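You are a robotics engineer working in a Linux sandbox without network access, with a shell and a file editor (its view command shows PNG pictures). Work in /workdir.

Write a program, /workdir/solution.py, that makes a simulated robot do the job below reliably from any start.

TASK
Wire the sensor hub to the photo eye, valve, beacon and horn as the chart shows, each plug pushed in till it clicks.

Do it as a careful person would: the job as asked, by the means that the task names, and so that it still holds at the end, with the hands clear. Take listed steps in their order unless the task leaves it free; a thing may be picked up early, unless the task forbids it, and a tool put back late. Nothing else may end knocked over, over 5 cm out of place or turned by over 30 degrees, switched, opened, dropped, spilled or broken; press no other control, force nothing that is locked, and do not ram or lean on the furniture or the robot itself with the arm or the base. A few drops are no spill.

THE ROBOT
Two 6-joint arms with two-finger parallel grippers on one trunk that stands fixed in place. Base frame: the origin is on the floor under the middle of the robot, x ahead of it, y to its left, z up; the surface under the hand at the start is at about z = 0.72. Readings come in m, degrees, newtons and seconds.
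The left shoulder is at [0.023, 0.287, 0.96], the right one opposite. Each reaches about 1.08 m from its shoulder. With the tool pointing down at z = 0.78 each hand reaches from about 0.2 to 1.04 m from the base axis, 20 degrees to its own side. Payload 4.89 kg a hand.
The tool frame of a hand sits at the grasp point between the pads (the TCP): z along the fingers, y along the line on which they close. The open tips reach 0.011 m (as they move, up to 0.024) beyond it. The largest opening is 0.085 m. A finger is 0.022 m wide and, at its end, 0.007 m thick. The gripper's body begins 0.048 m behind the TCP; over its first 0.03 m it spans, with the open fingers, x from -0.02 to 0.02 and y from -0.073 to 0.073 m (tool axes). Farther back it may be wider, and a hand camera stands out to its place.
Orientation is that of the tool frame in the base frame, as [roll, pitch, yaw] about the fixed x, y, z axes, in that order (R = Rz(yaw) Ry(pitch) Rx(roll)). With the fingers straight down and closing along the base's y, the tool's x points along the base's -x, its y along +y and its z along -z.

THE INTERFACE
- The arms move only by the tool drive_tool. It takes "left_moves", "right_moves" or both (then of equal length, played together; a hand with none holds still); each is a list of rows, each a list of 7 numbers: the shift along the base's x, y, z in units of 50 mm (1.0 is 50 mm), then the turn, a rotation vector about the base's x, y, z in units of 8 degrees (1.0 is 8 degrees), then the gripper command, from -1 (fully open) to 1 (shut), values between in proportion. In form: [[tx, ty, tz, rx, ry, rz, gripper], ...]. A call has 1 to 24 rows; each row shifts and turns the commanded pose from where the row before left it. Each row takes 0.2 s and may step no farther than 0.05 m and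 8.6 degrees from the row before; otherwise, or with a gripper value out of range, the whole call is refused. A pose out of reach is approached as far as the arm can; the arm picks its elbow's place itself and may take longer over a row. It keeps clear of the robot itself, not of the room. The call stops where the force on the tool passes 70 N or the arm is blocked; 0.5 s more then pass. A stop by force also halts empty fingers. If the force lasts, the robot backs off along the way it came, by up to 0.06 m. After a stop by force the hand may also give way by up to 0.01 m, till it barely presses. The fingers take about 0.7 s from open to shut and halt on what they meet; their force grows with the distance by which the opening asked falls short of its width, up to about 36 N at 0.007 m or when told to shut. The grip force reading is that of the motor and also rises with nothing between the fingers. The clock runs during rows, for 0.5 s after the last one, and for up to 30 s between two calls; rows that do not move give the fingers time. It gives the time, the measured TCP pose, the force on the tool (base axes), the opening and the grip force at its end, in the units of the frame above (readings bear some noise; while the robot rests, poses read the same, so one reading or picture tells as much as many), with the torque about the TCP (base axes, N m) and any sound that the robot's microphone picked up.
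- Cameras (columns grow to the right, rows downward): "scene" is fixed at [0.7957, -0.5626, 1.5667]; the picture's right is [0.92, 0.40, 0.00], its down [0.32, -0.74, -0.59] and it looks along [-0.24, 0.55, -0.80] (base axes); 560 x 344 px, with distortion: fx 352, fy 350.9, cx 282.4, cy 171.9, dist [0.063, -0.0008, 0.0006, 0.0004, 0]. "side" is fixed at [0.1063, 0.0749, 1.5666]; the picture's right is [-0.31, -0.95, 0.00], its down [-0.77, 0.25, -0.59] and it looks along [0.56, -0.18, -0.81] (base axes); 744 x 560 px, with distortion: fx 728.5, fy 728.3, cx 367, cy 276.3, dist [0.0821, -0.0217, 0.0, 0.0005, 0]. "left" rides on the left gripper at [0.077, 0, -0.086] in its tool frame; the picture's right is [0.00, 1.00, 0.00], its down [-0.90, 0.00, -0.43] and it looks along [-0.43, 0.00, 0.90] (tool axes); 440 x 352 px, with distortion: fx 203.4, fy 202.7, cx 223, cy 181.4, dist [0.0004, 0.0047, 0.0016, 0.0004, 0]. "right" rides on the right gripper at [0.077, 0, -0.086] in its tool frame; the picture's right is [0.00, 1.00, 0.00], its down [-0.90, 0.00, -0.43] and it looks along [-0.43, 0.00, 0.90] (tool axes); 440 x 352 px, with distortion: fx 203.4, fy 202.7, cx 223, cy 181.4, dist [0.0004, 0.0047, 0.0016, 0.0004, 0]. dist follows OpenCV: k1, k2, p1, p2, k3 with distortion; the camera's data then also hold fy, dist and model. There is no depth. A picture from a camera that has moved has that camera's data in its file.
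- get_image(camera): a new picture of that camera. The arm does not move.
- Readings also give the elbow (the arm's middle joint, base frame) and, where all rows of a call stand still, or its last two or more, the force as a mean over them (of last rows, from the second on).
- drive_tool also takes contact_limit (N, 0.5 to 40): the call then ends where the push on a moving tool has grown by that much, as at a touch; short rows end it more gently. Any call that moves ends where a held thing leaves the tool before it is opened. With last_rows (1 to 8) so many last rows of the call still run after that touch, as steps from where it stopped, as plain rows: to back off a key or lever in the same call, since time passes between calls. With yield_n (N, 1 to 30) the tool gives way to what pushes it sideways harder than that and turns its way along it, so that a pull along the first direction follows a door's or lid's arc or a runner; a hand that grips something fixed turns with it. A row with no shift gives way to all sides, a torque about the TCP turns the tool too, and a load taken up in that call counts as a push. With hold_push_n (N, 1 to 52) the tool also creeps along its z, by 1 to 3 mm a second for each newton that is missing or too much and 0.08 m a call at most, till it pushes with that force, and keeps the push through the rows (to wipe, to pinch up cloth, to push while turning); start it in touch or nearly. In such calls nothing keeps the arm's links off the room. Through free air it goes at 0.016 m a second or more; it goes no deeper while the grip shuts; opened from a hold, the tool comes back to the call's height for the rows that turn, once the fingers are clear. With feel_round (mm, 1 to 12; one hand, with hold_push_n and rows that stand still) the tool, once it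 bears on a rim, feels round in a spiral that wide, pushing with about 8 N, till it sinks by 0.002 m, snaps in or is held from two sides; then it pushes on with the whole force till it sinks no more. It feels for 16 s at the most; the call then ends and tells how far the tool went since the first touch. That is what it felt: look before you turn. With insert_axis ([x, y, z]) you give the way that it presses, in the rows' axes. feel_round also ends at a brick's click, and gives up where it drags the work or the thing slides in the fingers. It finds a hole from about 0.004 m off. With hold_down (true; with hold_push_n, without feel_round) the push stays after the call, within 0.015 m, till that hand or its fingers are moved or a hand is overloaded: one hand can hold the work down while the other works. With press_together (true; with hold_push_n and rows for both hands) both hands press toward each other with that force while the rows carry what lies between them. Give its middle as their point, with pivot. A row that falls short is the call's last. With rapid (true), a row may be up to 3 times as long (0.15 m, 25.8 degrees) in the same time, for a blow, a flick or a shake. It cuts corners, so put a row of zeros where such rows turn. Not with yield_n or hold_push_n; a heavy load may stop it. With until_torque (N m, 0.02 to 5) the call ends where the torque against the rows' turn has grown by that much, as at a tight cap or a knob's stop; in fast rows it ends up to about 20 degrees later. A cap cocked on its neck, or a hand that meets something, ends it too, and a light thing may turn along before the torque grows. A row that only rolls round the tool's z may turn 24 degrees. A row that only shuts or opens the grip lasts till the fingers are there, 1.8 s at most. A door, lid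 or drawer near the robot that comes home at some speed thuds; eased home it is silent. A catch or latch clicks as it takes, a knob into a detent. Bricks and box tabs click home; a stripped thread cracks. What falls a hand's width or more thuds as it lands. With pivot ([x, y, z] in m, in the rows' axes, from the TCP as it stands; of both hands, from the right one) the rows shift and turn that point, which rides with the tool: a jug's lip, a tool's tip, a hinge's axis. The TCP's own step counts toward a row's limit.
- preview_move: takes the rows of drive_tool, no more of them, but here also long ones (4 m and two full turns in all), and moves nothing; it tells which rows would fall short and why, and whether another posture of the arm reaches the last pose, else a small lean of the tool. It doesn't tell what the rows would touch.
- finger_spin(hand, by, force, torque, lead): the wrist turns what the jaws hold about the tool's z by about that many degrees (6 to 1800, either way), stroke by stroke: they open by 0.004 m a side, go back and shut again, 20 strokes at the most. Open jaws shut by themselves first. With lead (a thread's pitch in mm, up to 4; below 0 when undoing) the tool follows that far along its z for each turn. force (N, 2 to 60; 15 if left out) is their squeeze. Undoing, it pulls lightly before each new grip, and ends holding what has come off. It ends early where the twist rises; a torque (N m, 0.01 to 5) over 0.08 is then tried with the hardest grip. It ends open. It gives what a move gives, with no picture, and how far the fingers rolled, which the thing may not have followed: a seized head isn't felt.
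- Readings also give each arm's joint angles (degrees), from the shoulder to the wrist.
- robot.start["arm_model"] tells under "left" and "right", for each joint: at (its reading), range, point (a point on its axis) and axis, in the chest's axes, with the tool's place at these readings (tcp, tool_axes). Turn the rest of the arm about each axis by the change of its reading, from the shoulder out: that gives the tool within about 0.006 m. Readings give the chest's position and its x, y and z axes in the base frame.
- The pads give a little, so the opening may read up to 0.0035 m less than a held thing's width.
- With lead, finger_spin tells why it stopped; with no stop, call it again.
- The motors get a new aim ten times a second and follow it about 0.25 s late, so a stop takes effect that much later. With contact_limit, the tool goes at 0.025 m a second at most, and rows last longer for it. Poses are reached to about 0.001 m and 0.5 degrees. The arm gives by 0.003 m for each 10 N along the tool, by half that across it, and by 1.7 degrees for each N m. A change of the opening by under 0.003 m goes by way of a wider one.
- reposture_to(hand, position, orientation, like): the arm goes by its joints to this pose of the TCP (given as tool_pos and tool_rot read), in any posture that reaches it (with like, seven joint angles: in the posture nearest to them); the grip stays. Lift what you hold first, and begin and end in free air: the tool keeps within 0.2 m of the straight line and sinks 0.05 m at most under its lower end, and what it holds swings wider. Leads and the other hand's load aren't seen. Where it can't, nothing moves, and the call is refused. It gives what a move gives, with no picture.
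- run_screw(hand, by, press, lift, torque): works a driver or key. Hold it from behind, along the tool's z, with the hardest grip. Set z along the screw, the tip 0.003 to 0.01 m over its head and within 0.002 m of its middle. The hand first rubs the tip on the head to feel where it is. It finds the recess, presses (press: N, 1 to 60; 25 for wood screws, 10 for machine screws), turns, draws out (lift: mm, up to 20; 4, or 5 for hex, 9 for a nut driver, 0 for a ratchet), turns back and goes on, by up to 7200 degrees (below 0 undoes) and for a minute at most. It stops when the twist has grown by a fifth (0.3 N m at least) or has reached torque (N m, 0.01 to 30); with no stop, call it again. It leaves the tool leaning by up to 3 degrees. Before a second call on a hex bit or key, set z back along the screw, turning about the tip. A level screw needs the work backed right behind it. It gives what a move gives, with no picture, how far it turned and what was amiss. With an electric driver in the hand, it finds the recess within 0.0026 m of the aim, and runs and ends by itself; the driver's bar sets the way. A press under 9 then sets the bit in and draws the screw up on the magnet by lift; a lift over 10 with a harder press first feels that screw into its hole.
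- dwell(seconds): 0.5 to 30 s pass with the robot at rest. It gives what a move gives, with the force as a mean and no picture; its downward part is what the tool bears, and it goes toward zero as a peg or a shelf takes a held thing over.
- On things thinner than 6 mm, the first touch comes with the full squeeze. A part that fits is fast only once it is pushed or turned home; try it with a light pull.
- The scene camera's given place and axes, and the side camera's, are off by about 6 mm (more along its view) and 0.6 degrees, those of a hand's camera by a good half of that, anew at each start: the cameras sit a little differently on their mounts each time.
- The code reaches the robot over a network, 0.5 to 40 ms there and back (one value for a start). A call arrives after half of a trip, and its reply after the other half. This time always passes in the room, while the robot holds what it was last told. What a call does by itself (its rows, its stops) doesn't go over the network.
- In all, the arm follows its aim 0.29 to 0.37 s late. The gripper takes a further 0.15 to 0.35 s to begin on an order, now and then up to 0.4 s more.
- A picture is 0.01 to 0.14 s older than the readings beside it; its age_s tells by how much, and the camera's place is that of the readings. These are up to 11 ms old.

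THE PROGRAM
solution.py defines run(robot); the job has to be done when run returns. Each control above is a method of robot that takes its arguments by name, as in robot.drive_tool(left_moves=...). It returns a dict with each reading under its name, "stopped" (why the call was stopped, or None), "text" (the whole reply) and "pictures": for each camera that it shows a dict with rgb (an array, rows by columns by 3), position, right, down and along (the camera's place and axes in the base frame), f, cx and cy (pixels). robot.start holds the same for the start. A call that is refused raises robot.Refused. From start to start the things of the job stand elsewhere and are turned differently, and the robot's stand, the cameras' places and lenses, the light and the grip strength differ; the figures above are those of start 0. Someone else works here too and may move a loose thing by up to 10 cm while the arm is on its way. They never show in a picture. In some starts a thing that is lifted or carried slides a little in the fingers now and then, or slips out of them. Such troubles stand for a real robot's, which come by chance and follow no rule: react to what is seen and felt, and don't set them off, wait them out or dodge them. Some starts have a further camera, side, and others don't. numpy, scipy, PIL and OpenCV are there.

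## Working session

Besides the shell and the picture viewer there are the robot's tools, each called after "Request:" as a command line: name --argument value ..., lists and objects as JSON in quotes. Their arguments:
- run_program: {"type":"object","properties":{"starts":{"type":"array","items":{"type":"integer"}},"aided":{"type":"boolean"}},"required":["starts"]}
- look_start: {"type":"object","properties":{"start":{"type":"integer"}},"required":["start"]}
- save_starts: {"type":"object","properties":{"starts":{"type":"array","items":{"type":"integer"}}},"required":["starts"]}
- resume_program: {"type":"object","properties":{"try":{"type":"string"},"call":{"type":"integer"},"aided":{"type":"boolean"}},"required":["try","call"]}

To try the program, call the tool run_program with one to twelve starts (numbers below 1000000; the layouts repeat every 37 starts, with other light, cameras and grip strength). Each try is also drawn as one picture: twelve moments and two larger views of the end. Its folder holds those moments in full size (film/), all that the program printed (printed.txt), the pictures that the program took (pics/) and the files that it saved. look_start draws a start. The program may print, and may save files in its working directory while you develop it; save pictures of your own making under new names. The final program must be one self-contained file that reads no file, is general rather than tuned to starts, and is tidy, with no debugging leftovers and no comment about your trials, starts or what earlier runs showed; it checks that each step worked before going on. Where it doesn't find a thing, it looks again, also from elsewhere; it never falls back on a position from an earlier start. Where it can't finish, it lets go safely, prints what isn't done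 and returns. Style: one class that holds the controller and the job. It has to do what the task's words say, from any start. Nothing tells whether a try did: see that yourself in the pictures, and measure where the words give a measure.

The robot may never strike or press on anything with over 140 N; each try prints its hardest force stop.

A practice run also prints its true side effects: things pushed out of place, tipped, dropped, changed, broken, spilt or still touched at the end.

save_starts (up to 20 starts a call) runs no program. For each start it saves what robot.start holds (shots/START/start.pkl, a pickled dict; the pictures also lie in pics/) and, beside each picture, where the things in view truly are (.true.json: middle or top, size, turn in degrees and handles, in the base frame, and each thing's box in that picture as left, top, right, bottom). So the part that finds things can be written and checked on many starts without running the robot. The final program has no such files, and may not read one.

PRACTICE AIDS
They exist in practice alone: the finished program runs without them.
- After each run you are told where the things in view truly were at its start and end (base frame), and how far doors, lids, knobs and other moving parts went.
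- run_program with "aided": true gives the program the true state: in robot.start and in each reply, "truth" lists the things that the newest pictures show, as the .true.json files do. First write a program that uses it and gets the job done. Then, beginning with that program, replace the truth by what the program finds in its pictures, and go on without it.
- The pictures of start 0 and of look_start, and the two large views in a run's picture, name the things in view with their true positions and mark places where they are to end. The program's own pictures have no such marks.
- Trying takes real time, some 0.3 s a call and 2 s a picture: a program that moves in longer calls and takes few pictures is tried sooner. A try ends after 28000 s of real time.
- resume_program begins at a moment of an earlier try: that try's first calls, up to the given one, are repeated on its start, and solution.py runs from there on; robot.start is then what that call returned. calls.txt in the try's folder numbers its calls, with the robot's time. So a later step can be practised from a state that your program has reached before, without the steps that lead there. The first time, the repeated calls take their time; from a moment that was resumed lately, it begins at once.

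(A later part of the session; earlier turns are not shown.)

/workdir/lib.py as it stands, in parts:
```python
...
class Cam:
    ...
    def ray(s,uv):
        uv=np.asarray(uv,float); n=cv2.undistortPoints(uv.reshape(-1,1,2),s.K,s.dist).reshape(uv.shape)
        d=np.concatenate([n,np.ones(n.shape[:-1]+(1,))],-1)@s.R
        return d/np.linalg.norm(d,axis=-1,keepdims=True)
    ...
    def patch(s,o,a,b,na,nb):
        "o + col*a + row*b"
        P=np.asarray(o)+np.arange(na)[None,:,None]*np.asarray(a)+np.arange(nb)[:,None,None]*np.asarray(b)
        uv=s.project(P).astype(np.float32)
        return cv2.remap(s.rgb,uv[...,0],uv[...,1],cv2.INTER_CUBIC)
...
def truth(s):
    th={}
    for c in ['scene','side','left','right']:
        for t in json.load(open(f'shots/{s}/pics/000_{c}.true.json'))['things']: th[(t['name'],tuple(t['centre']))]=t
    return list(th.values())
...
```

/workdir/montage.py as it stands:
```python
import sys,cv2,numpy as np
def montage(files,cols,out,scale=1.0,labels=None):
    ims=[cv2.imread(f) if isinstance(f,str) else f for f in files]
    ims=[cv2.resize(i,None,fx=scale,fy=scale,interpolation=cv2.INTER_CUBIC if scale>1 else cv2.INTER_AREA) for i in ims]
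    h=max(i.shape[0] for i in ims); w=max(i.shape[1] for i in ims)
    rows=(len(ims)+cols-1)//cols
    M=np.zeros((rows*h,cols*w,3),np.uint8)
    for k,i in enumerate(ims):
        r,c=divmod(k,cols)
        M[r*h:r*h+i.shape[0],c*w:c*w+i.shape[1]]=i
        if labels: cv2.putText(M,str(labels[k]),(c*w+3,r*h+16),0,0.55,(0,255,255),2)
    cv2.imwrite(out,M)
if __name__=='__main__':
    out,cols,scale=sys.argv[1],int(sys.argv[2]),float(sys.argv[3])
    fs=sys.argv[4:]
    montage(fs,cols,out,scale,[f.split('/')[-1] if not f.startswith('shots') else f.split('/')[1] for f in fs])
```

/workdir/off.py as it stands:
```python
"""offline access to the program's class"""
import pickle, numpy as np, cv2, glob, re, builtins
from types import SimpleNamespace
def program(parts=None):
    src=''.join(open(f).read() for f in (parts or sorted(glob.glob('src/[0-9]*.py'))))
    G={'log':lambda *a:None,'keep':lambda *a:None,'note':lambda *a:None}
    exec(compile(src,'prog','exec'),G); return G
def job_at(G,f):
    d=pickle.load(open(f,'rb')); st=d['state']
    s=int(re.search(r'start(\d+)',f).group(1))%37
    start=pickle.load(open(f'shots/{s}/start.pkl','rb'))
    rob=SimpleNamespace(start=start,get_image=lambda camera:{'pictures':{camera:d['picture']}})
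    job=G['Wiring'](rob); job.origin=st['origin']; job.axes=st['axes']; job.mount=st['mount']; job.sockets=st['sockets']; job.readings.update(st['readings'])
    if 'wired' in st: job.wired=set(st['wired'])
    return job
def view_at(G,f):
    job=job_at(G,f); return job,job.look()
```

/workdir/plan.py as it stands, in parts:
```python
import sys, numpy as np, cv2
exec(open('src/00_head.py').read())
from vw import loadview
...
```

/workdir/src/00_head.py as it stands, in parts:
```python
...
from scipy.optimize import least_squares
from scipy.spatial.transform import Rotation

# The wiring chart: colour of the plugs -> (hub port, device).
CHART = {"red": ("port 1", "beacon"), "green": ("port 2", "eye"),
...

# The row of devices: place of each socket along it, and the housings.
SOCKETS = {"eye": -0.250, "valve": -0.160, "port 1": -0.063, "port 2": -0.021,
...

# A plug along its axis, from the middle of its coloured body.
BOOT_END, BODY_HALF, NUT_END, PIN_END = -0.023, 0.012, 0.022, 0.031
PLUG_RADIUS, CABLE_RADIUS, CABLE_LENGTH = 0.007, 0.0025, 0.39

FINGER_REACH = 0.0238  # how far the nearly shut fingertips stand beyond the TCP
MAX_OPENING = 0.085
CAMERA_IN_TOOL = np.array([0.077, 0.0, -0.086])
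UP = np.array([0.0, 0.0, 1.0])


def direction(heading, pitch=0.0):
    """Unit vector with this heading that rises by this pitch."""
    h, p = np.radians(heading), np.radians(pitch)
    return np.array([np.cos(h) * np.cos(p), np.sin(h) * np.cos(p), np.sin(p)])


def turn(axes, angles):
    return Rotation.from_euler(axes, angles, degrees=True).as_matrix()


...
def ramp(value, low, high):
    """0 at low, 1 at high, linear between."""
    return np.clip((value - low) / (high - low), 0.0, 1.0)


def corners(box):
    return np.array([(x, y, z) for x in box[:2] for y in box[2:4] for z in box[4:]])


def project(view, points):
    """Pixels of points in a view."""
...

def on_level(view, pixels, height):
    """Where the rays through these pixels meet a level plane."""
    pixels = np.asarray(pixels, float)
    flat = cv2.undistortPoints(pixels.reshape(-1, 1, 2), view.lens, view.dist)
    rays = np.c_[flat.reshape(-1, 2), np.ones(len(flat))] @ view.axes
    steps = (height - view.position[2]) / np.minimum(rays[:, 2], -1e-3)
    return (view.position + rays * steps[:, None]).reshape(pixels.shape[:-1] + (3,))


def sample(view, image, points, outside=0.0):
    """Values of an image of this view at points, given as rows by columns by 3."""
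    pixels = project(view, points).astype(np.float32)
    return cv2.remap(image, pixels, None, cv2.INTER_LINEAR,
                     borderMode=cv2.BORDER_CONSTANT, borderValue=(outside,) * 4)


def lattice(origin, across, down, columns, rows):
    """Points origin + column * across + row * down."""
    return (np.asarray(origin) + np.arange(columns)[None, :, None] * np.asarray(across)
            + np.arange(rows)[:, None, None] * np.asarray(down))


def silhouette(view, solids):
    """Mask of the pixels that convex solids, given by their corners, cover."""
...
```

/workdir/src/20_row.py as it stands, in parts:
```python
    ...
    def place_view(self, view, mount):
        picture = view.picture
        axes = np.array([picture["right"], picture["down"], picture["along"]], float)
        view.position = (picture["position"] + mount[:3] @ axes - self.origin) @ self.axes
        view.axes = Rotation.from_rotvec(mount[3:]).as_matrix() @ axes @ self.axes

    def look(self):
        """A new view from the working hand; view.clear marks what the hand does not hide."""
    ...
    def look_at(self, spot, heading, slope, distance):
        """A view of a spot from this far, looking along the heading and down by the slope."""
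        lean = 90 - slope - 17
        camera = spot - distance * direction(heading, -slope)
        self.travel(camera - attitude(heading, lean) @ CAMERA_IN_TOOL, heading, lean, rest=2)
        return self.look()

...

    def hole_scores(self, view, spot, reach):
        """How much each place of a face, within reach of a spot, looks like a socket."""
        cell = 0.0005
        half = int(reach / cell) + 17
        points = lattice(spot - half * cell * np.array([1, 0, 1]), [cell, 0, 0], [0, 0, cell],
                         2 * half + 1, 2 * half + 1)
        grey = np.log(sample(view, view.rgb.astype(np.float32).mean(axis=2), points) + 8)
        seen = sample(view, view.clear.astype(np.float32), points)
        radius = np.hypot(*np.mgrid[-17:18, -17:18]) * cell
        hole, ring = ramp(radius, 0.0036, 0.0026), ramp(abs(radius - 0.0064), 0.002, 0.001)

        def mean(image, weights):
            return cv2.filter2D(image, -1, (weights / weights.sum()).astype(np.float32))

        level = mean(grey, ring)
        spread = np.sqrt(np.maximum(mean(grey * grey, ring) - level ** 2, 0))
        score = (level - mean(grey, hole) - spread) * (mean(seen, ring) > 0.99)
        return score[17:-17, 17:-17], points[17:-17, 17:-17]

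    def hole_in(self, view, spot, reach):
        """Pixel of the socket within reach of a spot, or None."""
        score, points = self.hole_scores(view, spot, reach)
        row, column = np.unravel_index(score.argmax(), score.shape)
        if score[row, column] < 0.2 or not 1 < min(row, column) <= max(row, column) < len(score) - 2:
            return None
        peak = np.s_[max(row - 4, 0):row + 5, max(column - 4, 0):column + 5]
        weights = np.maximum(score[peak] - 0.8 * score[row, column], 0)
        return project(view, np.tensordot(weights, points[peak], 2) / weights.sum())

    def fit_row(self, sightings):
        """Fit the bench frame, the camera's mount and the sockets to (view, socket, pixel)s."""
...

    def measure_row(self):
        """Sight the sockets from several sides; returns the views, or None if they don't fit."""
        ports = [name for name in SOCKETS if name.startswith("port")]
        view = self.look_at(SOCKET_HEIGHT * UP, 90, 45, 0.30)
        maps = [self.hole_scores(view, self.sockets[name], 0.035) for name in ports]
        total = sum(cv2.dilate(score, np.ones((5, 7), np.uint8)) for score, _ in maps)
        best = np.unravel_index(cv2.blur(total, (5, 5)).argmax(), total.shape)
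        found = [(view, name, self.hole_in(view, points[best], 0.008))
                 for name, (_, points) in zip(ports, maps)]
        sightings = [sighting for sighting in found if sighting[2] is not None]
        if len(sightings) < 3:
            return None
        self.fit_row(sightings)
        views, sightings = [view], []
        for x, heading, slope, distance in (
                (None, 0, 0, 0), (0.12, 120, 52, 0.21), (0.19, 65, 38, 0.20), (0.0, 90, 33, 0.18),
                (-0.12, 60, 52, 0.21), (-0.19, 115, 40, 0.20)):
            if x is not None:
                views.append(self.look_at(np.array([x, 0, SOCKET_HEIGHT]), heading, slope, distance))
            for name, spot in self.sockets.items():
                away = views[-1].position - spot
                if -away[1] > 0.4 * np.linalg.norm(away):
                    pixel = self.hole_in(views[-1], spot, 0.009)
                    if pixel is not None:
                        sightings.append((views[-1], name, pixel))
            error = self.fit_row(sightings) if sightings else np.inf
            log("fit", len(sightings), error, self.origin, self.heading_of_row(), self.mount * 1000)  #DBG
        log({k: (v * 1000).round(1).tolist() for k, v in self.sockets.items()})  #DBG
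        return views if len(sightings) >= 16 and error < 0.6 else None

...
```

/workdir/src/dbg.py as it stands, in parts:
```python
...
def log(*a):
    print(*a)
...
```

View /workdir/v/a.png

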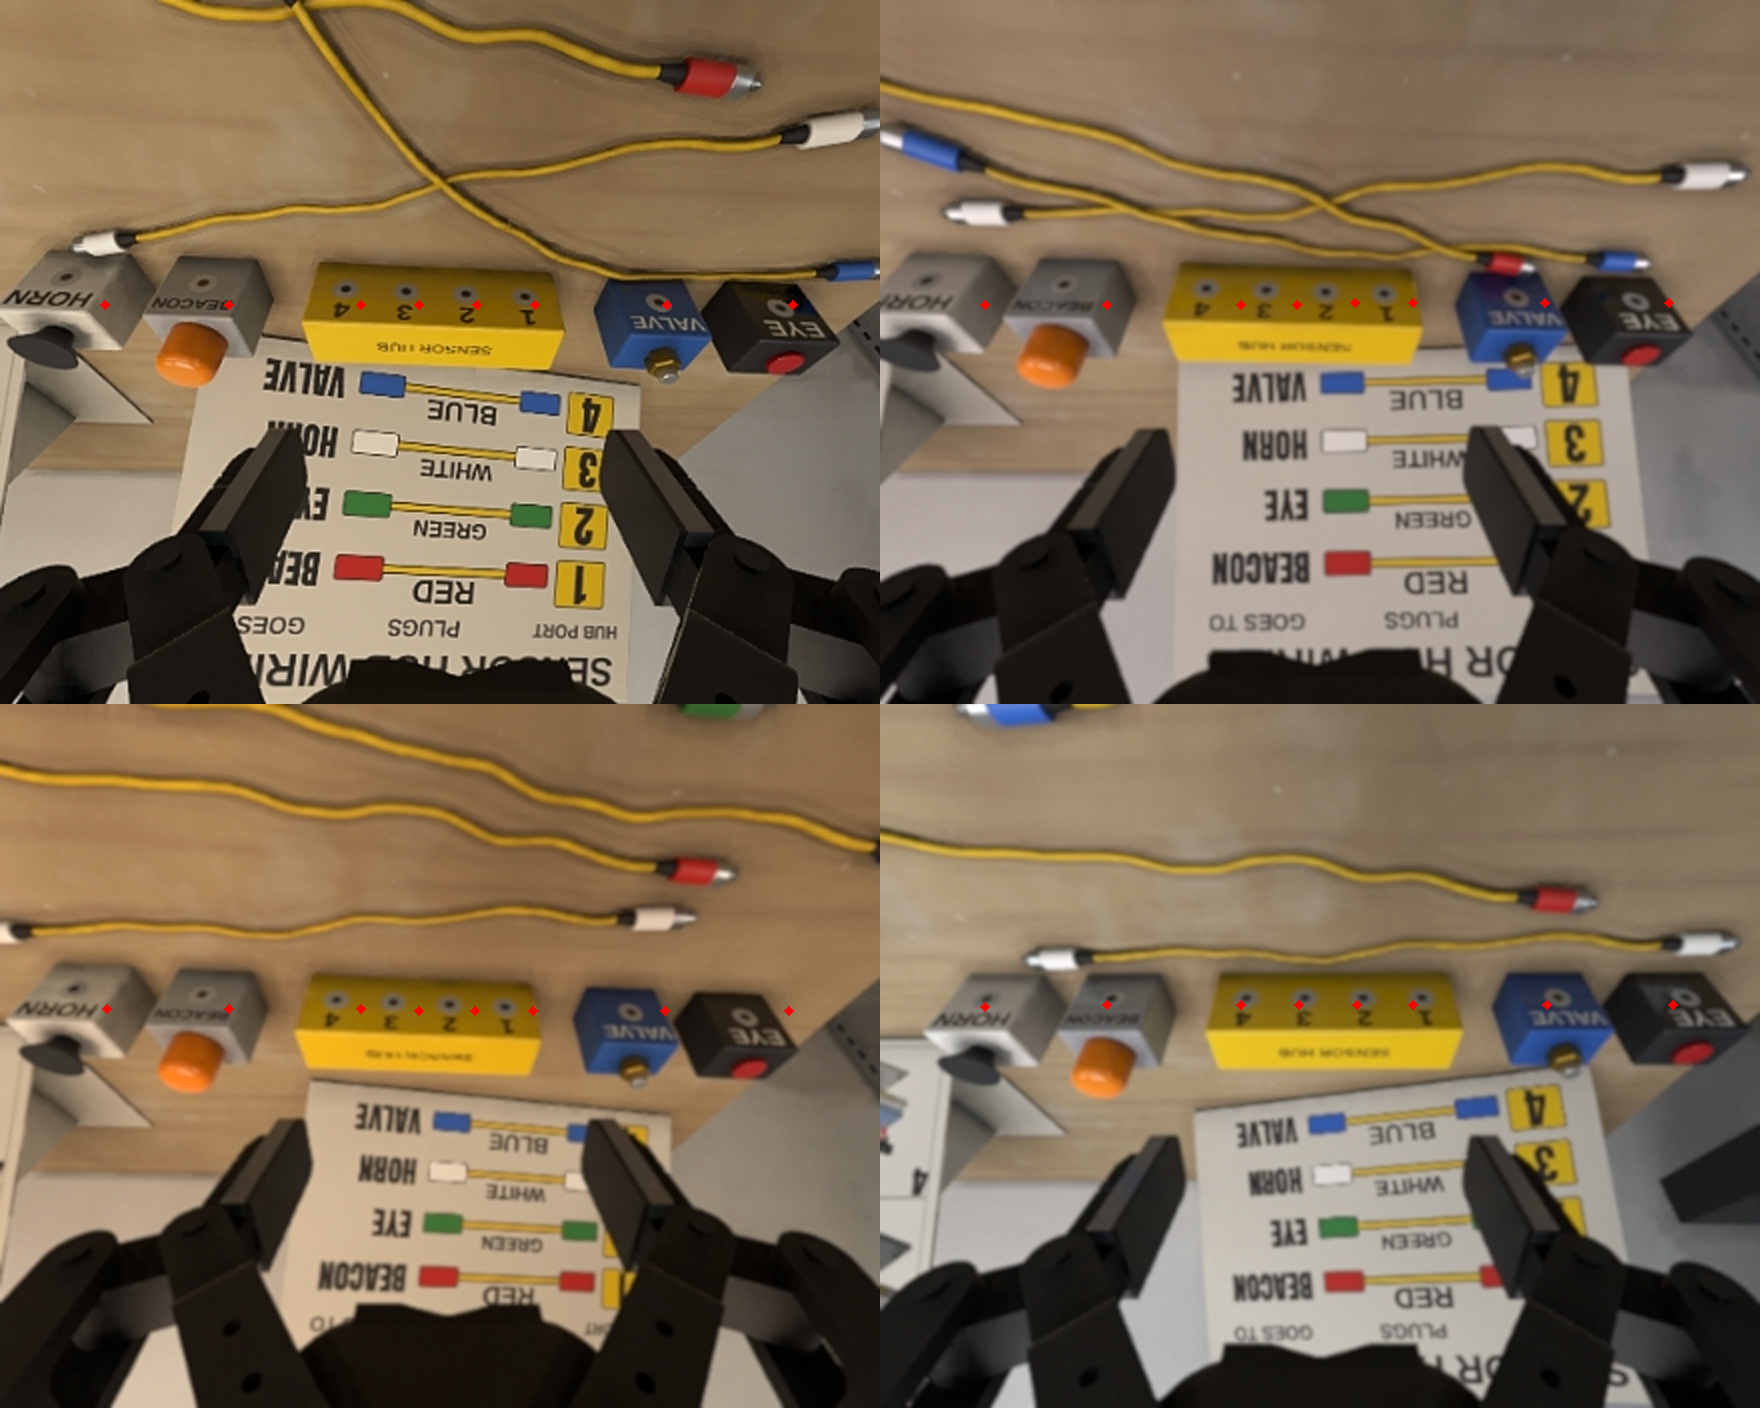

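```bash
cd /workdir && df -h . | tail -1 && nproc && python - <<'EOF'
import re
s=open('src/00_head.py').read()
a=s.index('# The row of devices'); b=s.index('# A plug along its axis')
s=s[:a]+'''# The row of devices: the place of each socket along it.
SOCKETS = {"eye": -0.250, "valve": -0.160, "port 1": -0.063, "port 2": -0.021,
           "port 3": 0.021, "port 4": 0.063, "beacon": 0.160, "horn": 0.250}
SOCKET_HEIGHT = 0.030
BOX_HEIGHT, BOX_DEPTH = 0.058, 0.044

# What stands on the bench beside the leads, as boxes (x0, x1, y0, y1, z0, z1).
FITTINGS = {
    name: [(SOCKETS[name] - 0.0275, SOCKETS[name] + 0.0275, 0, BOX_DEPTH, 0, BOX_HEIGHT),
           (SOCKETS[name] - 0.018, SOCKETS[name] + 0.018, 0.004, 0.04, BOX_HEIGHT, top)]
    for name, top in (("eye", 0.066), ("valve", 0.086), ("beacon", 0.094), ("horn", 0.088))}
FITTINGS["hub"] = [(-0.085, 0.085, 0, BOX_DEPTH, 0, BOX_HEIGHT)]
FITTINGS["jig"] = [(0.340, 0.460, -0.124, -0.035, 0, 0.010), (0.360, 0.440, -0.120, 0, 0, 0.051),
                   (0.328, 0.472, -0.114, -0.046, 0.051, 0.062),
                   (0.340, 0.460, -0.085, -0.076, 0.062, 0.094)]
FITTINGS["plate"] = [(0.366, 0.510, -0.240, -0.188, 0, 0.010)]
FITTINGS["charts"] = [(-0.5, 0.7, 0.045, 0.4, 0, 0.06), (-0.5, 0.7, 0.07, 0.4, 0.06, 0.12),
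                      (-0.5, 0.7, 0.10, 0.4, 0.12, 0.28)]
# The fittings that share a colour with some part of a lead.
LOOKALIKES = {"red": ("eye",), "green": (), "blue": ("valve", "plate"),
              "white": ("beacon", "horn", "jig"), "boot": ("eye", "valve", "jig"),
              "cable": ("hub", "beacon", "jig")}
TABLE_Z = 0.72
PLAN_CORNER, PLAN_CELL, PLAN_SHAPE = np.array([-0.42, -0.36]), 0.001, (420, 880)

'''+s[b:]
s=s.replace('''PLUG_RADIUS, CABLE_RADIUS, CABLE_LENGTH = 0.007, 0.0025, 0.39
''','''PLUG_RADIUS, CABLE_RADIUS, CABLE_LENGTH = 0.007, 0.0025, 0.39
SEATED = 0.019  # from a socket's face to the middle of the plug in it
''')
s=s.replace('''UP = np.array([0.0, 0.0, 1.0])
''','''UP = np.array([0.0, 0.0, 1.0])
INWARD = np.array([0.0, 1.0, 0.0])
''')
s=s.replace('''from scipy.spatial.transform import Rotation
''','''from scipy.spatial.transform import Rotation
from scipy.special import expit
''')
a=s.index('def on_level'); b=s.index('def sample')
s=s[:a]+'''def rays_of(view, pixels):
    """Unit rays through a list of pixels."""
    flat = cv2.undistortPoints(np.asarray(pixels, float).reshape(-1, 1, 2), view.lens, view.dist)
    rays = np.c_[flat.reshape(-1, 2), np.ones(len(flat))] @ view.axes
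    return rays / np.linalg.norm(rays, axis=1, keepdims=True)


'''+s[b:]
s+='''def plug_cover(eye, rays, centre, axis, blur):
    """How much the boot, the coloured body and the metal nose of a plug fill each ray."""
    offset, slope = eye - centre, rays @ axis
    sine = np.sqrt(np.maximum(1 - slope ** 2, 1e-4))
    aside = np.abs(rays @ np.cross(offset, axis)) / sine
    along = (offset @ axis - (rays @ offset) * slope) / sine ** 2

    def cylinder(first, last, radius):
        chord = np.abs(slope) * np.sqrt(np.maximum(radius ** 2 - aside ** 2, 0))
        inside = np.minimum(along - first, last - along) * sine + chord
        return expit(np.minimum(radius - aside, inside) / blur)

    boot = cylinder(BOOT_END, -BODY_HALF, np.interp(along, (BOOT_END, -BODY_HALF), (0.0035, 0.0055)))
    body = cylinder(-BODY_HALF, BODY_HALF, PLUG_RADIUS)
    nose = np.maximum(cylinder(BODY_HALF, NUT_END, 0.0063), cylinder(NUT_END, PIN_END, 0.0023))
    if offset @ axis < -BODY_HALF:
        return boot, body * (1 - boot), nose * (1 - body)
    if offset @ axis > BODY_HALF:
        return boot * (1 - body), body * (1 - nose), nose
    return boot, body, nose


'''
open('src/00_head.py','w').write(s)

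s=open('src/20_row.py').read()
a=s.index('    def hole_scores'); b=s.index('        grey = np.log(')
s=s[:a]+'''    def hole_scores(self, view, spot, wide, high):
        """How much each place of the faces, round about a spot, looks like a socket."""
        cell = 0.0005
        columns, rows = int(wide / cell) + 17, int(high / cell) + 17
        points = lattice(spot - cell * np.array([columns, 0, rows]), [cell, 0, 0], [0, 0, cell],
                         2 * columns + 1, 2 * rows + 1)
'''+s[b:]
s=s.replace("self.hole_scores(view, spot, reach)\n","self.hole_scores(view, spot, reach, reach)\n")
a=s.index('    def measure_row'); b=s.index('        views, sightings = [view], []')
s=s[:a]+'''    def match_row(self, view):
        """Shift and turn the bench frame till all its sockets meet holes in the view."""
        score, points = self.hole_scores(view, SOCKET_HEIGHT * UP, 0.32, 0.06)
        score = cv2.blur(cv2.dilate(np.clip(score, 0, 0.8), np.ones((5, 7), np.uint8)), (3, 3))
        shifts = lattice([-0.045, -0.045, 0], [0.001, 0, 0], [0, 0.0015, 0], 91, 61).reshape(-1, 3)
        sockets = np.array(list(self.sockets.values()))
        best = (-1.0, None, None)
        for angle in np.arange(-7, 7.1, 0.4):
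            rays = shifts[:, None] + sockets @ turn("z", angle).T - view.position
            spots = view.position - rays * (view.position[1] / rays[..., 1:2])
            cells = np.round((spots - points[0, 0]) / 0.0005).astype(int)
            total = score[np.clip(cells[..., 2], 0, score.shape[0] - 1),
                          np.clip(cells[..., 0], 0, score.shape[1] - 1)].sum(axis=1)
            if total.max() > best[0]:
                best = (total.max(), shifts[total.argmax()], angle)
        self.origin = self.origin + self.axes @ best[1]
        self.axes = self.axes @ turn("z", best[2])
        self.place_view(view, self.mount)
        log("match", best)  #DBG

    def measure_row(self):
        """Sight the sockets from several sides; returns whether they fit the row."""
        view = self.look_at(SOCKET_HEIGHT * UP, 90, 45, 0.32)
        self.match_row(view)
        sightings = []
        for x, heading, slope, distance in (
                (None, 0, 0, 0), (0.12, 120, 52, 0.21), (0.19, 65, 38, 0.20), (0.0, 90, 33, 0.18),
                (-0.12, 60, 52, 0.21), (-0.19, 115, 40, 0.20)):
            if x is not None:
                view = self.look_at(np.array([x, 0, SOCKET_HEIGHT]), heading, slope, distance)
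            for name, spot in self.sockets.items():
                away = view.position - spot
                if -away[1] > 0.4 * np.linalg.norm(away):
                    pixel = self.hole_in(view, spot, 0.009)
                    if pixel is not None:
                        sightings.append((view, name, pixel))
            if len(sightings) < 5:
                return False
            error = self.fit_row(sightings)
            log("fit", len(sightings), error, self.origin * 1000, self.mount * 1000)  #DBG
        return len(sightings) >= 16 and error < 0.6

'''
open('src/20_row.py','w').write(s)
EOF
cat > src/30_plugs.py <<'EOF'
    # ------------------------------------------------------- finding the leads

    def add_cues(self, view):
        """Per pixel, how much it looks like each part of a lead, and whether that tells."""
        rgb = view.rgb.astype(np.float32)
        bench = lattice([-0.34, -0.29, 0], [0.005, 0, 0], [0, 0.005, 0], 132, 56)
        seen = sample(view, view.clear.astype(np.float32), bench) > 0.99
        wood = np.median(sample(view, rgb, bench)[seen] if seen.any() else rgb[view.clear > 0], axis=0)
        red, green, blue = np.log(rgb / wood + 0.04).transpose(2, 0, 1)
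        warm, yellow, light = red - green, green - blue, (red + green + blue) / 3
        cues = {"red": ramp(warm, 0.15, 0.65) * ramp(yellow, 0.35, 0.15),
                "green": ramp(-warm, 0.15, 0.5) * ramp(yellow, -0.2, -0.05),
                "blue": ramp(-yellow, 0.25, 0.6) * ramp(-warm, 0.1, 0.25),
                "white": (ramp(-yellow, 0.04, 0.17) * ramp(-yellow, 0.5, 0.38)
                          * ramp(warm, 0.15, 0.05) * ramp(light, -0.15, 0.25)),
                "boot": ramp(light, -0.45, -0.95) * ramp(abs(warm + 0.1), 0.45, 0.3),
                "cable": ramp(yellow, 0.15, 0.55) * ramp(abs(warm), 0.35, 0.22)}
        view.known, view.cues = {}, {}
        for part, cue in cues.items():
            alike = silhouette(view, [corners(box) for name in LOOKALIKES[part]
                                      for box in FITTINGS[name]])
            known = view.clear * (1 - cv2.dilate(alike, np.ones((3, 3), np.uint8)))
            view.known[part] = known.astype(np.float32)
            view.cues[part] = (cue * known).astype(np.float32)

    def plan_of(self, views, part, height):
        """A cue seen from above at a height, weighted toward the nearer views; and its weight."""
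        points = lattice([*PLAN_CORNER, height], [PLAN_CELL, 0, 0], [0, PLAN_CELL, 0], *PLAN_SHAPE[::-1])
        total = weight = 0
        for view in views:
            near = (0.2 / np.linalg.norm(points - view.position, axis=2)) ** 4
            total = total + near * sample(view, view.cues[part], points)
            weight = weight + near * sample(view, view.known[part], points)
        return (total / np.maximum(weight, 1e-6)).astype(np.float32), weight

    def plugs_in(self, view, colour):
        """The plugs of a colour that lie on the bench in a view, the best match first."""
        plan, _ = self.plan_of([view], colour, PLUG_RADIUS)
        blobs = cv2.GaussianBlur(plan, (0, 0), 4)
        peaks = (blobs >= cv2.dilate(blobs, np.ones((21, 21), np.uint8))) & (blobs > 0.25)
        pattern = [  # weight, part, places along and across a plug
            (1.0, colour, [(x, y) for x in (-0.009, -0.003, 0.003, 0.009) for y in (-0.003, 0.003)]),
            (-1.0, colour, [(x, y) for x in (-0.009, 0, 0.009) for y in (-0.014, 0.014)]
             + [(-0.02, 0), (-0.026, 0), (0.038, 0)]),
            (1.0, "boot", [(x, 0) for x in (-0.015, -0.0175, -0.02)]),
            (0.5, "cable", [(x, 0) for x in (-0.027, -0.031, -0.035)])]
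        shifts = lattice([-0.009, -0.009, 0], [0.0015, 0, 0], [0, 0.0015, 0], 13, 13).reshape(-1, 3)
        headings = np.arange(0, 360, 10)
        plugs = []
        spots = sorted(zip(-blobs[peaks], *np.nonzero(peaks)))[:12]
        for _, row, column in spots:
            centres = np.append(PLAN_CORNER + PLAN_CELL * np.array([column, row]), PLUG_RADIUS) + shifts
            score = 0
            for weight, part, places in pattern:
                turned = np.c_[places, np.zeros(len(places))] @ turn("z", headings[:, None]).transpose(0, 2, 1)
                points = (centres[:, None, None] + turned).reshape(-1, len(places), 3)
                score = score + weight * sample(view, view.cues[part], points).mean(axis=1)
            i, j = divmod(score.argmax(), len(headings))
            if score.max() > 0.75:
                plug = self.fit_plug([view], colour, centres[i], headings[j], spread=(0.02, 0.0005, 0.5))
                if plug.match > 0.45 and all(np.linalg.norm(plug.centre - other.centre) > 0.012
                                             for other in plugs):
                    plugs.append(plug)
                log("  cand", colour, centres[i] * 1000, headings[j], round(float(score.max()), 2), round(plug.match, 2)) if VERBOSE else 0  #DBG
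        return sorted(plugs, key=lambda plug: -plug.match)

    def plug_pixels(self, view, colour, centre, axis):
        """Rays round a plug in a view, with the cues and weights of its body and its boot."""
        ends = project(view, [centre + (BOOT_END + 0.004) * axis, centre + BODY_HALF * axis])
        scale = view.lens[0, 0] / np.linalg.norm(centre - view.position)
        mask = np.zeros(view.clear.shape, np.uint8)
        cv2.line(mask, *(tuple(end) for end in np.clip(np.round(ends), -999, 999).astype(int).tolist()),
                 1, int(0.027 * scale) + 2)
        inside = np.nonzero(mask & view.clear)
        if len(inside[0]) < 30:
            return None
        bare = 1 - view.cues["cable"][inside]
        return SimpleNamespace(
            eye=view.position, rays=rays_of(view, np.c_[inside[::-1]]), pixel=1 / scale,
            body=view.cues[colour][inside], body_weight=view.known[colour][inside] * bare,
            boot=view.cues["boot"][inside], boot_weight=view.known["boot"][inside] * bare)

    def fit_plug(self, views, colour, centre, heading, pitch=0.0, spread=(0.02, 0.01, 15.0)):
        """Fit a plug to views. Spread is the doubt in the guess: level, in height and in pitch."""
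        guess = np.r_[centre, heading, pitch]
        doubt = np.array([spread[0], spread[0], spread[1], 1000 * spread[0], spread[2]])

        def compare(p, patch, blur):
            boot, body, nose = plug_cover(patch.eye, patch.rays, p[:3], direction(*p[3:]),
                                          blur * patch.pixel)
            weight = patch.body_weight * (1 - nose if colour == "white" else 1)
            return (np.r_[weight * body, 0.7 * patch.boot_weight * boot],
                    np.r_[weight * patch.body, 0.7 * patch.boot_weight * patch.boot])

        def misfit(p, patches, blur):
            return np.concatenate([np.subtract(*compare(p, patch, blur)) for patch in patches]
                                  + [0.7 * (p - guess) / doubt])

        p = guess
        for blur in (1.0, 0.45):
            patches = [self.plug_pixels(view, colour, p[:3], direction(*p[3:])) for view in views]
            patches = [patch for patch in patches if patch]
            p = least_squares(misfit, p, args=(patches, blur), x_scale=[0.001] * 3 + [3, 3],
                              max_nfev=15, xtol=1e-4, ftol=1e-3).x
        pairs = [compare(p, patch, blur) for patch in patches]
        match = min((2 * model @ cue / (model @ model + cue @ cue + 8) for model, cue in pairs),
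                    default=0.0)
        return SimpleNamespace(colour=colour, centre=p[:3], heading=p[3], pitch=p[4],
                               axis=direction(*p[3:]), match=float(match))

EOF
sed -i "s/G={'log'/G={'VERBOSE':False,'log'/" off.py
cat > t_det.py <<'EOF'
import os,sys,time
from off import *
from lib import truth
from montage import montage
np.set_printoptions(precision=1,suppress=True,linewidth=200)
G=program()
for s in (12,31,1,3,2,4,8,14,19,20,24,35):
    job,v=view_at(G,f'runs/008_start{s}/view001.pkl'); G['log']=print; t=time.time()
    job.match_row(v); print(s,job.origin*1000,sum(job.hole_in(v,p,0.009) is not None for p in job.sockets.values()),time.time()-t)
G['log']=lambda *a:None
for s in [1,2,3,4,8,14,19,20,24,35]:
    for k in (7,8,9):
        job,v=view_at(G,f'runs/008_start{s}/view{k:03d}.pkl'); t=time.time(); job.add_cues(v)
        T=[(t_['name'].split()[0],(np.array(t_['centre'])-job.origin)@job.axes) for t_ in truth(s) if t_['name'].endswith(' plug')]
        out=[]
        for c in G['CHART']:
            P=job.plugs_in(v,c)
            for p in P:
                e=min((p.centre-q for n,q in T if n==c),key=np.linalg.norm)
                out.append(f"{c[0]}:{p.match:.2f}/{np.linalg.norm(e)*1000:.1f}" if np.linalg.norm(e)<0.01 else f"FALSE {c} {p.centre*1000} {p.match:.2f}")
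            for n,q in T:
                u=G['project'](v,q)
                if n==c and 8<u[0]<432 and 8<u[1]<344 and v.clear[int(u[1]),int(u[0])] and not any(np.linalg.norm(p.centre-q)<0.01 for p in P): out.append(f"MISS {c} {q*1000}")
        print(s,k,f"{time.time()-t:.1f}s",*out)
EOF
python t_det.py
```

```text
/dev/vda        252G  1.8G   80G   3% /
2
match (np.float32(5.856505), array([ 0., -0.,  0.]), np.float64(-3.399999999999997))
12 [747.5 115.  720. ] 8 0.8129041194915771
match (np.float32(3.0656598), array([ 0., -0.,  0.]), np.float64(-2.599999999999996))
31 [753.6 180.  720. ] 8 0.6860184669494629
match (np.float32(1.8092291), array([ 0., -0.,  0.]), np.float64(-2.599999999999996))
1 [818.9 112.8 720. ] 7 0.67624831199646
match (np.float32(2.8743498), array([-0., -0.,  0.]), np.float64(-0.19999999999999396))
3 [649.  165.5 720. ] 8 0.6838793754577637
match (np.float32(6.03246), array([0., 0., 0.]), np.float64(-0.5999999999999943))
2 [793.3  79.6 720. ] 8 0.7056279182434082
match (np.float32(3.0225453), array([-0., -0.,  0.]), np.float64(-0.5999999999999943))
4 [750.5  44.6 720. ] 8 0.7170200347900391
match (np.float32(6.24129), array([-0., -0.,  0.]), np.float64(-0.5999999999999943))
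8 [718.4  11.9 720. ] 8 0.686124324798584
match (np.float32(3.6984391), array([-0.,  0.,  0.]), np.float64(-0.9999999999999947))
14 [821.8 116.8 720. ] 8 0.690847635269165
match (np.float32(5.6458635), array([-0.,  0.,  0.]), np.float64(-0.9999999999999947))
19 [756.3  47.9 720. ] 8 0.6728694438934326
match (np.float32(5.597664), array([-0., -0.,  0.]), np.float64(-2.1999999999999957))
20 [ 715.7 -406.2  720. ] 8 0.6727128028869629
match (np.float32(5.633836), array([0., 0., 0.]), np.float64(-2.9999999999999964))
24 [754.2  45.6 720. ] 8 0.6742329597473145
match (np.float32(5.3835063), array([ 0., -0.,  0.]), np.float64(-2.599999999999996))
35 [714.2  81.5 720. ] 8 0.6869368553161621
1 7 0.7s r:0.94/4.9 g:0.96/4.2 w:0.93/4.2 b:0.94/5.0
1 8 0.8s r:0.94/5.5 r:0.94/4.5 g:0.96/4.5 w:0.93/4.0 w:0.89/2.2 FALSE white [278.8 -50.9   6.9] 0.52 FALSE white [ 179.4 -165.7    6.7] 0.50 b:0.94/2.8 b:0.93/5.3
1 9 0.7s r:0.95/4.7 g:0.96/3.5 w:0.91/2.9 w:0.82/4.9 FALSE white [ 181.  -168.1    6.6] 0.45 b:0.96/2.9
2 7 0.7s r:0.91/3.2 g:0.96/3.2 w:0.94/2.7 b:0.94/3.5
2 8 0.8s r:0.92/4.3 r:0.92/4.3 g:0.95/4.4 g:0.92/5.0 w:0.94/3.1 w:0.93/3.2 b:0.94/3.9 b:0.93/4.3
2 9 0.6s r:0.92/5.0 g:0.97/4.1 w:0.95/3.6 b:0.96/3.8
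3 7 0.7s r:0.93/3.5 g:0.96/3.3 w:0.93/3.9 FALSE white [-404.4 -256.7    7. ] 0.66 FALSE white [-152.   -56.7    6.8] 0.49 b:0.96/3.2
3 8 0.8s r:0.93/4.0 r:0.93/6.0 g:0.96/3.7 g:0.95/5.4 w:0.92/3.6 w:0.90/4.4 FALSE white [298.  -88.8   6.9] 0.75 b:0.94/4.9
3 9 0.7s r:0.95/5.4 r:0.93/4.5 g:0.97/5.3 w:0.91/5.3 FALSE white [301.9 -87.3   6.9] 0.50 FALSE white [ 448.3 -177.4    6.7] 0.46 b:0.96/4.7
4 7 0.7s r:0.94/5.7 g:0.97/4.8 w:0.94/5.3 w:0.90/1.0 FALSE white [-423.6 -181.9    7.2] 0.79 FALSE white [-212.3  -30.1    6.8] 0.45 b:0.95/5.4
4 8 0.7s r:0.94/6.0 r:0.93/4.0 g:0.97/5.1 w:0.93/4.7 w:0.91/1.8 b:0.95/5.5 b:0.92/2.8
4 9 0.6s r:0.94/4.5 g:0.96/2.8 w:0.93/3.0 b:0.94/2.6
8 7 0.9s r:0.94/3.4 g:0.74/3.3 w:0.93/2.7 b:0.95/3.5
8 8 0.8s r:0.95/3.3 r:0.89/5.2 g:0.72/3.2 w:0.93/2.4 w:0.92/3.9 b:0.94/4.9 b:0.94/3.6
8 9 0.7s r:0.93/4.1 r:0.92/5.3 g:0.94/4.1 g:0.79/4.2 w:0.92/4.0 b:0.95/4.2
14 7 0.7s r:0.91/5.7 g:0.96/4.0 w:0.94/4.1 w:0.89/3.9 FALSE white [ 66.  -98.1   6.9] 0.68 b:0.91/4.7
14 8 0.8s r:0.94/4.9 r:0.89/5.5 g:0.95/4.3 g:0.95/4.3 w:0.93/4.0 w:0.91/3.8 b:0.95/3.9 b:0.91/5.4 FALSE blue [-286.6   20.     6.9] 0.60
14 9 0.7s r:0.96/4.4 r:0.90/6.8 g:0.97/4.5 w:0.93/4.4 FALSE white [ 460.7 -175.5    6.8] 0.52 b:0.95/3.6
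19 7 0.8s r:0.92/4.8 g:0.96/4.0 w:0.96/3.5 w:0.92/4.6 FALSE white [-398.1 -194.1    7.1] 0.79 FALSE white [-426.9 -185.4    7.2] 0.78 b:0.93/4.6 b:0.86/4.4
19 8 0.7s r:0.93/6.1 r:0.91/5.2 g:0.96/4.2 w:0.96/3.3 w:0.92/4.0 FALSE white [276.9 -69.7   6.9] 0.66 b:0.92/4.5 b:0.86/4.3
19 9 0.6s r:0.94/4.1 r:0.89/4.4 g:0.97/4.2 FALSE white [277.2 -66.2   6.9] 0.53 b:0.84/3.2
20 7 0.7s r:0.94/6.0 g:0.93/5.5 w:0.96/4.5 b:0.95/4.5
20 8 0.8s r:0.93/6.0 r:0.93/4.0 g:0.92/5.0 g:0.90/3.5 w:0.94/4.0 w:0.93/2.2 b:0.95/4.9
20 9 0.6s r:0.94/4.0 g:0.95/3.0 g:0.91/4.7 w:0.94/3.3 b:0.96/2.8
24 7 0.7s r:0.89/5.0 g:0.96/3.5 w:0.86/4.3 FALSE white [-427.9 -184.4    7.2] 0.77 b:0.94/4.3
24 8 0.8s r:0.94/5.1 r:0.90/4.8 g:0.96/3.9 w:0.91/3.5 w:0.88/2.0 b:0.93/3.8 b:0.92/4.4
24 9 0.7s r:0.95/3.8 g:0.97/3.6 w:0.93/3.6 w:0.84/2.5 FALSE white [192.6 -58.4   6.9] 0.50 b:0.93/3.9
35 7 0.8s r:0.93/5.3 g:0.97/3.6 w:0.95/3.7 FALSE white [ 74.6 -75.4   6.9] 0.58 FALSE white [-123.1 -274.2    6.9] 0.54 b:0.95/4.0
35 8 0.8s r:0.92/5.7 r:0.92/4.9 g:0.97/3.4 w:0.94/3.1 w:0.93/3.1 FALSE white [-113.8 -263.8    7. ] 0.78 FALSE white [ 78.6 -76.5   6.9] 0.52 b:0.95/4.3 b:0.89/3.3
35 9 0.7s r:0.91/4.6 g:0.95/3.7 w:0.94/3.9 b:0.89/3.4
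```

```bash
cd /workdir && python - <<'EOF'
s=open('src/30_plugs.py').read()
a=s.index('        def compare(p, patch, blur):'); b=s.index('        p = guess')
s=s[:a]+'''        def compare(p, patch, blur):
            boot, body, nose = plug_cover(patch.eye, patch.rays, p[:3], direction(*p[3:]),
                                          blur * patch.pixel)
            weight = patch.body_weight * (1 - nose if colour == "white" else 1)
            near = 0.7 * patch.boot_weight * (1 - nose)
            return (weight * body, weight * patch.body), (near * boot, near * patch.boot)

        def misfit(p, patches, blur):
            return np.concatenate([model - cue for patch in patches
                                   for model, cue in compare(p, patch, blur)]
                                  + [0.7 * (p - guess) / doubt])

'''+s[b:]
a=s.index('        pairs = [compare'); b=s.index('        return SimpleNamespace(colour=colour')
s=s[:a]+'''        overlaps = np.array([[2 * model @ cue / (model @ model + cue @ cue + 1)
                              for model, cue in compare(p, patch, blur)] for patch in patches])
        match = overlaps.mean(axis=0).prod() if patches else 0.0
'''+s[b:]
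s=s.replace("match=float(match))","match=float(match), overlaps=overlaps)")
s=s.replace("plug.match > 0.45","plug.match > 0.25")
s=s.replace('''"boot": ramp(light, -0.45, -0.95) * ramp(abs(warm + 0.1), 0.45, 0.3),''','''"boot": (ramp(light, -0.45, -0.95) * ramp(abs(warm + 0.1), 0.4, 0.25)
                         * ramp(abs(yellow + 0.1), 0.4, 0.25)),''')
open('src/30_plugs.py','w').write(s)
s=open('t_det.py').read()
s=s.replace("{p.match:.2f}/{np.linalg.norm(e)*1000:.1f}","{p.overlaps[0,0]*100:.0f},{p.overlaps[0,1]*100:.0f}/{(e@p.axis)*1000:.1f}").replace("{p.centre*1000} {p.match:.2f}","{p.centre[:2]*1000} {p.overlaps[0]*100}").replace("for s in (12,31,1,3,2,4,8,14,19,20,24,35)","for s in ()")
open('t_det.py','w').write(s)
EOF
python t_det.py
```

```text
1 7 0.9s r:98,69/-4.9 g:99,83/-4.1 w:98,66/-4.1 b:96,86/-5.3
1 8 0.9s r:98,80/-5.6 r:97,73/-4.4 g:98,91/-4.6 w:97,76/-4.0 w:94,68/-2.1 FALSE white [279.  -50.4] [52.  72.8] b:94,84/-6.1 b:97,81/-3.0
1 9 0.7s r:98,83/-4.6 g:98,90/-3.5 w:89,81/-3.9 w:96,68/-2.5 b:97,86/-2.9
2 7 0.7s r:97,67/-3.1 g:98,88/-3.2 w:97,85/-2.5 b:97,85/-3.6
2 8 0.8s r:97,80/-4.2 r:96,78/-4.3 g:95,92/-5.1 g:98,85/-4.4 w:97,84/-3.1 w:96,79/-3.2 b:97,83/-4.3 b:95,82/-4.7
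2 9 0.6s r:96,79/-5.0 g:98,93/-4.0 w:98,87/-3.6 b:98,88/-3.9
3 7 0.7s r:98,72/-3.5 g:98,88/-3.3 w:98,69/-3.2 FALSE white [-404.4 -256.7] [69.1 60.7] b:97,90/-3.6
3 8 0.8s r:97,79/-4.0 r:96,78/-6.0 g:97,95/-3.7 g:97,85/-5.5 w:96,78/-2.8 w:94,69/-3.9 FALSE white [297.9 -89.3] [78.3 63.5] b:97,79/-5.2
3 9 0.7s r:96,84/-4.6 r:98,78/-5.4 g:99,93/-5.3 w:97,57/-4.8 b:98,88/-4.9
4 7 0.7s r:98,77/-5.5 g:98,91/-4.8 w:98,83/-4.7 w:93,81/-0.6 FALSE white [-423.6 -181.9] [82.8 47.6] b:98,82/-5.4
4 8 0.7s r:97,87/-3.8 r:98,78/-5.9 g:98,93/-5.1 w:96,84/-4.0 w:95,75/-1.1 b:97,88/-6.0 b:95,74/-3.2
4 9 0.6s r:98,86/-4.1 g:98,89/-2.7 w:97,81/-2.0 b:97,82/-2.8
8 7 0.8s r:98,79/-3.4 g:98,75/-3.2 w:97,80/-2.9 b:98,84/-3.7
8 8 0.8s r:98,85/-3.3 r:94,67/-5.2 g:98,80/-3.5 w:97,86/-2.0 w:97,78/-3.5 b:96,88/-4.0 b:97,81/-5.2
8 9 0.7s r:96,81/-4.1 r:97,74/-5.3 g:98,82/-4.1 g:96,83/-4.4 w:97,77/-3.8 b:97,91/-4.4
14 7 0.7s r:96,75/-5.6 g:99,88/-3.8 w:98,83/-4.0 w:93,80/-3.8 b:95,79/-4.8
14 8 0.8s r:96,79/-4.9 r:92,77/-5.5 g:97,94/-4.2 g:97,90/-4.4 w:96,88/-3.9 w:95,76/-3.6 b:97,86/-3.9 b:93,80/-5.8
14 9 0.6s r:98,87/-4.2 r:93,75/-6.6 g:98,94/-4.6 w:97,77/-4.3 b:98,85/-3.3
19 7 0.8s r:97,78/-4.5 g:98,85/-3.8 w:98,89/-3.3 w:96,82/-3.9 FALSE white [-398.1 -194.1] [82.6 48. ] b:97,77/-4.7 b:92,66/-4.9
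19 8 0.7s r:96,79/-6.0 r:96,77/-5.0 g:98,93/-4.2 w:98,90/-3.0 w:96,84/-3.4 FALSE white [277.2 -70.1] [68.2 67.1] b:95,84/-4.8 b:94,52/-4.5
19 9 0.6s r:97,86/-3.9 r:93,71/-4.3 g:98,91/-4.0 b:95,44/-2.9
20 7 0.7s r:98,76/-5.7 g:98,76/-5.4 w:98,89/-4.3 b:98,85/-4.3
20 8 0.8s r:97,80/-5.9 r:96,78/-3.9 g:95,83/-3.5 g:97,80/-4.9 w:97,86/-3.8 w:97,80/-1.2 b:97,88/-5.1
20 9 0.6s r:98,81/-3.9 g:98,85/-2.8 g:95,83/-4.5 w:97,83/-2.1 b:98,87/-2.9
24 7 0.7s r:96,58/-4.9 g:98,84/-3.5 w:94,54/-2.6 FALSE white [-427.9 -184.4] [81.2 47.6] b:97,83/-4.5
24 8 0.7s r:97,77/-5.1 r:96,62/-4.8 g:98,91/-3.9 w:96,85/-3.3 w:96,66/-0.3 b:96,82/-4.1 b:96,80/-4.7
24 9 0.6s r:98,85/-3.8 g:98,91/-3.6 w:97,85/-3.4 w:91,81/1.8 b:97,85/-4.0
35 7 0.7s r:98,82/-4.8 g:98,89/-3.1 w:98,86/-3.4 b:98,85/-3.9
35 8 0.8s r:97,80/-5.3 r:97,41/-4.7 g:98,94/-3.0 w:97,87/-2.9 w:97,80/-3.0 b:97,88/-4.4 b:95,64/-1.7
35 9 0.6s r:97,61/-4.6 g:98,84/-3.4 w:98,86/-3.8 b:97,58/-2.8
```

```bash
cd /workdir && cat > show.py <<'EOF'
import numpy as np, cv2
def crop(G,v,p,size=0.045,out=240):
    u=G['project'](v,p.centre); r=size*v.lens[0,0]/np.linalg.norm(p.centre-v.position)
    g=np.stack(np.meshgrid(np.linspace(u[0]-r,u[0]+r,out),np.linspace(u[1]-r,u[1]+r,out)),-1).astype(np.float32)
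    rgb=cv2.remap(v.rgb,g,None,cv2.INTER_CUBIC)
    cue=(np.dstack([v.cues[p.colour],v.cues['boot'],v.cues['cable']])*255).astype(np.uint8)
    cue=cv2.remap(cue,g,None,cv2.INTER_NEAREST)
    cov=G['plug_cover'](v.position,G['rays_of'](v,g.reshape(-1,2)),p.centre,p.axis,1e-5)
    for c,col in zip(cov,((0,255,255),(255,0,255),(0,255,0))):
        m=(c.reshape(out,out)>0.5).astype(np.uint8); e=m-cv2.erode(m,np.ones((3,3),np.uint8))
        rgb[e>0]=(rgb[e>0]*0.4+np.array(col)*0.6); cue[e>0]=(255,255,255)
    return np.vstack([rgb,cue])[...,::-1].copy()
EOF
python - <<'EOF'
import os; os.chdir('/workdir')
from off import *
from show import crop
from montage import montage
G=program(); ims=[]
for s,k,c in ((24,9,'white'),(24,8,'white'),(4,7,'white'),(1,5,'white'),(1,6,'white'),(1,5,'red'),(1,6,'blue'),(3,5,'white'),(3,5,'red'),(20,3,'white'),(20,5,'green'),(14,2,'white'),(19,3,'blue'),(35,3,'blue'),(8,4,'green'),(8,2,'white')):
    job,v=view_at(G,f'runs/008_start{s}/view{k:03d}.pkl')
    j2=job_at(G,f'runs/008_start{s}/view008.pkl'); j2.readings=job.readings; j2.robot=job.robot; v=j2.look(); j2.add_cues(v)
    P=[p for p in j2.plugs_in(v,c) if p.overlaps[0,0]>0.84]
    for p in P: ims.append(crop(G,v,p))
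montage(ims[:21],7,'v/a.png')
EOF
```

```text
(no output)
```

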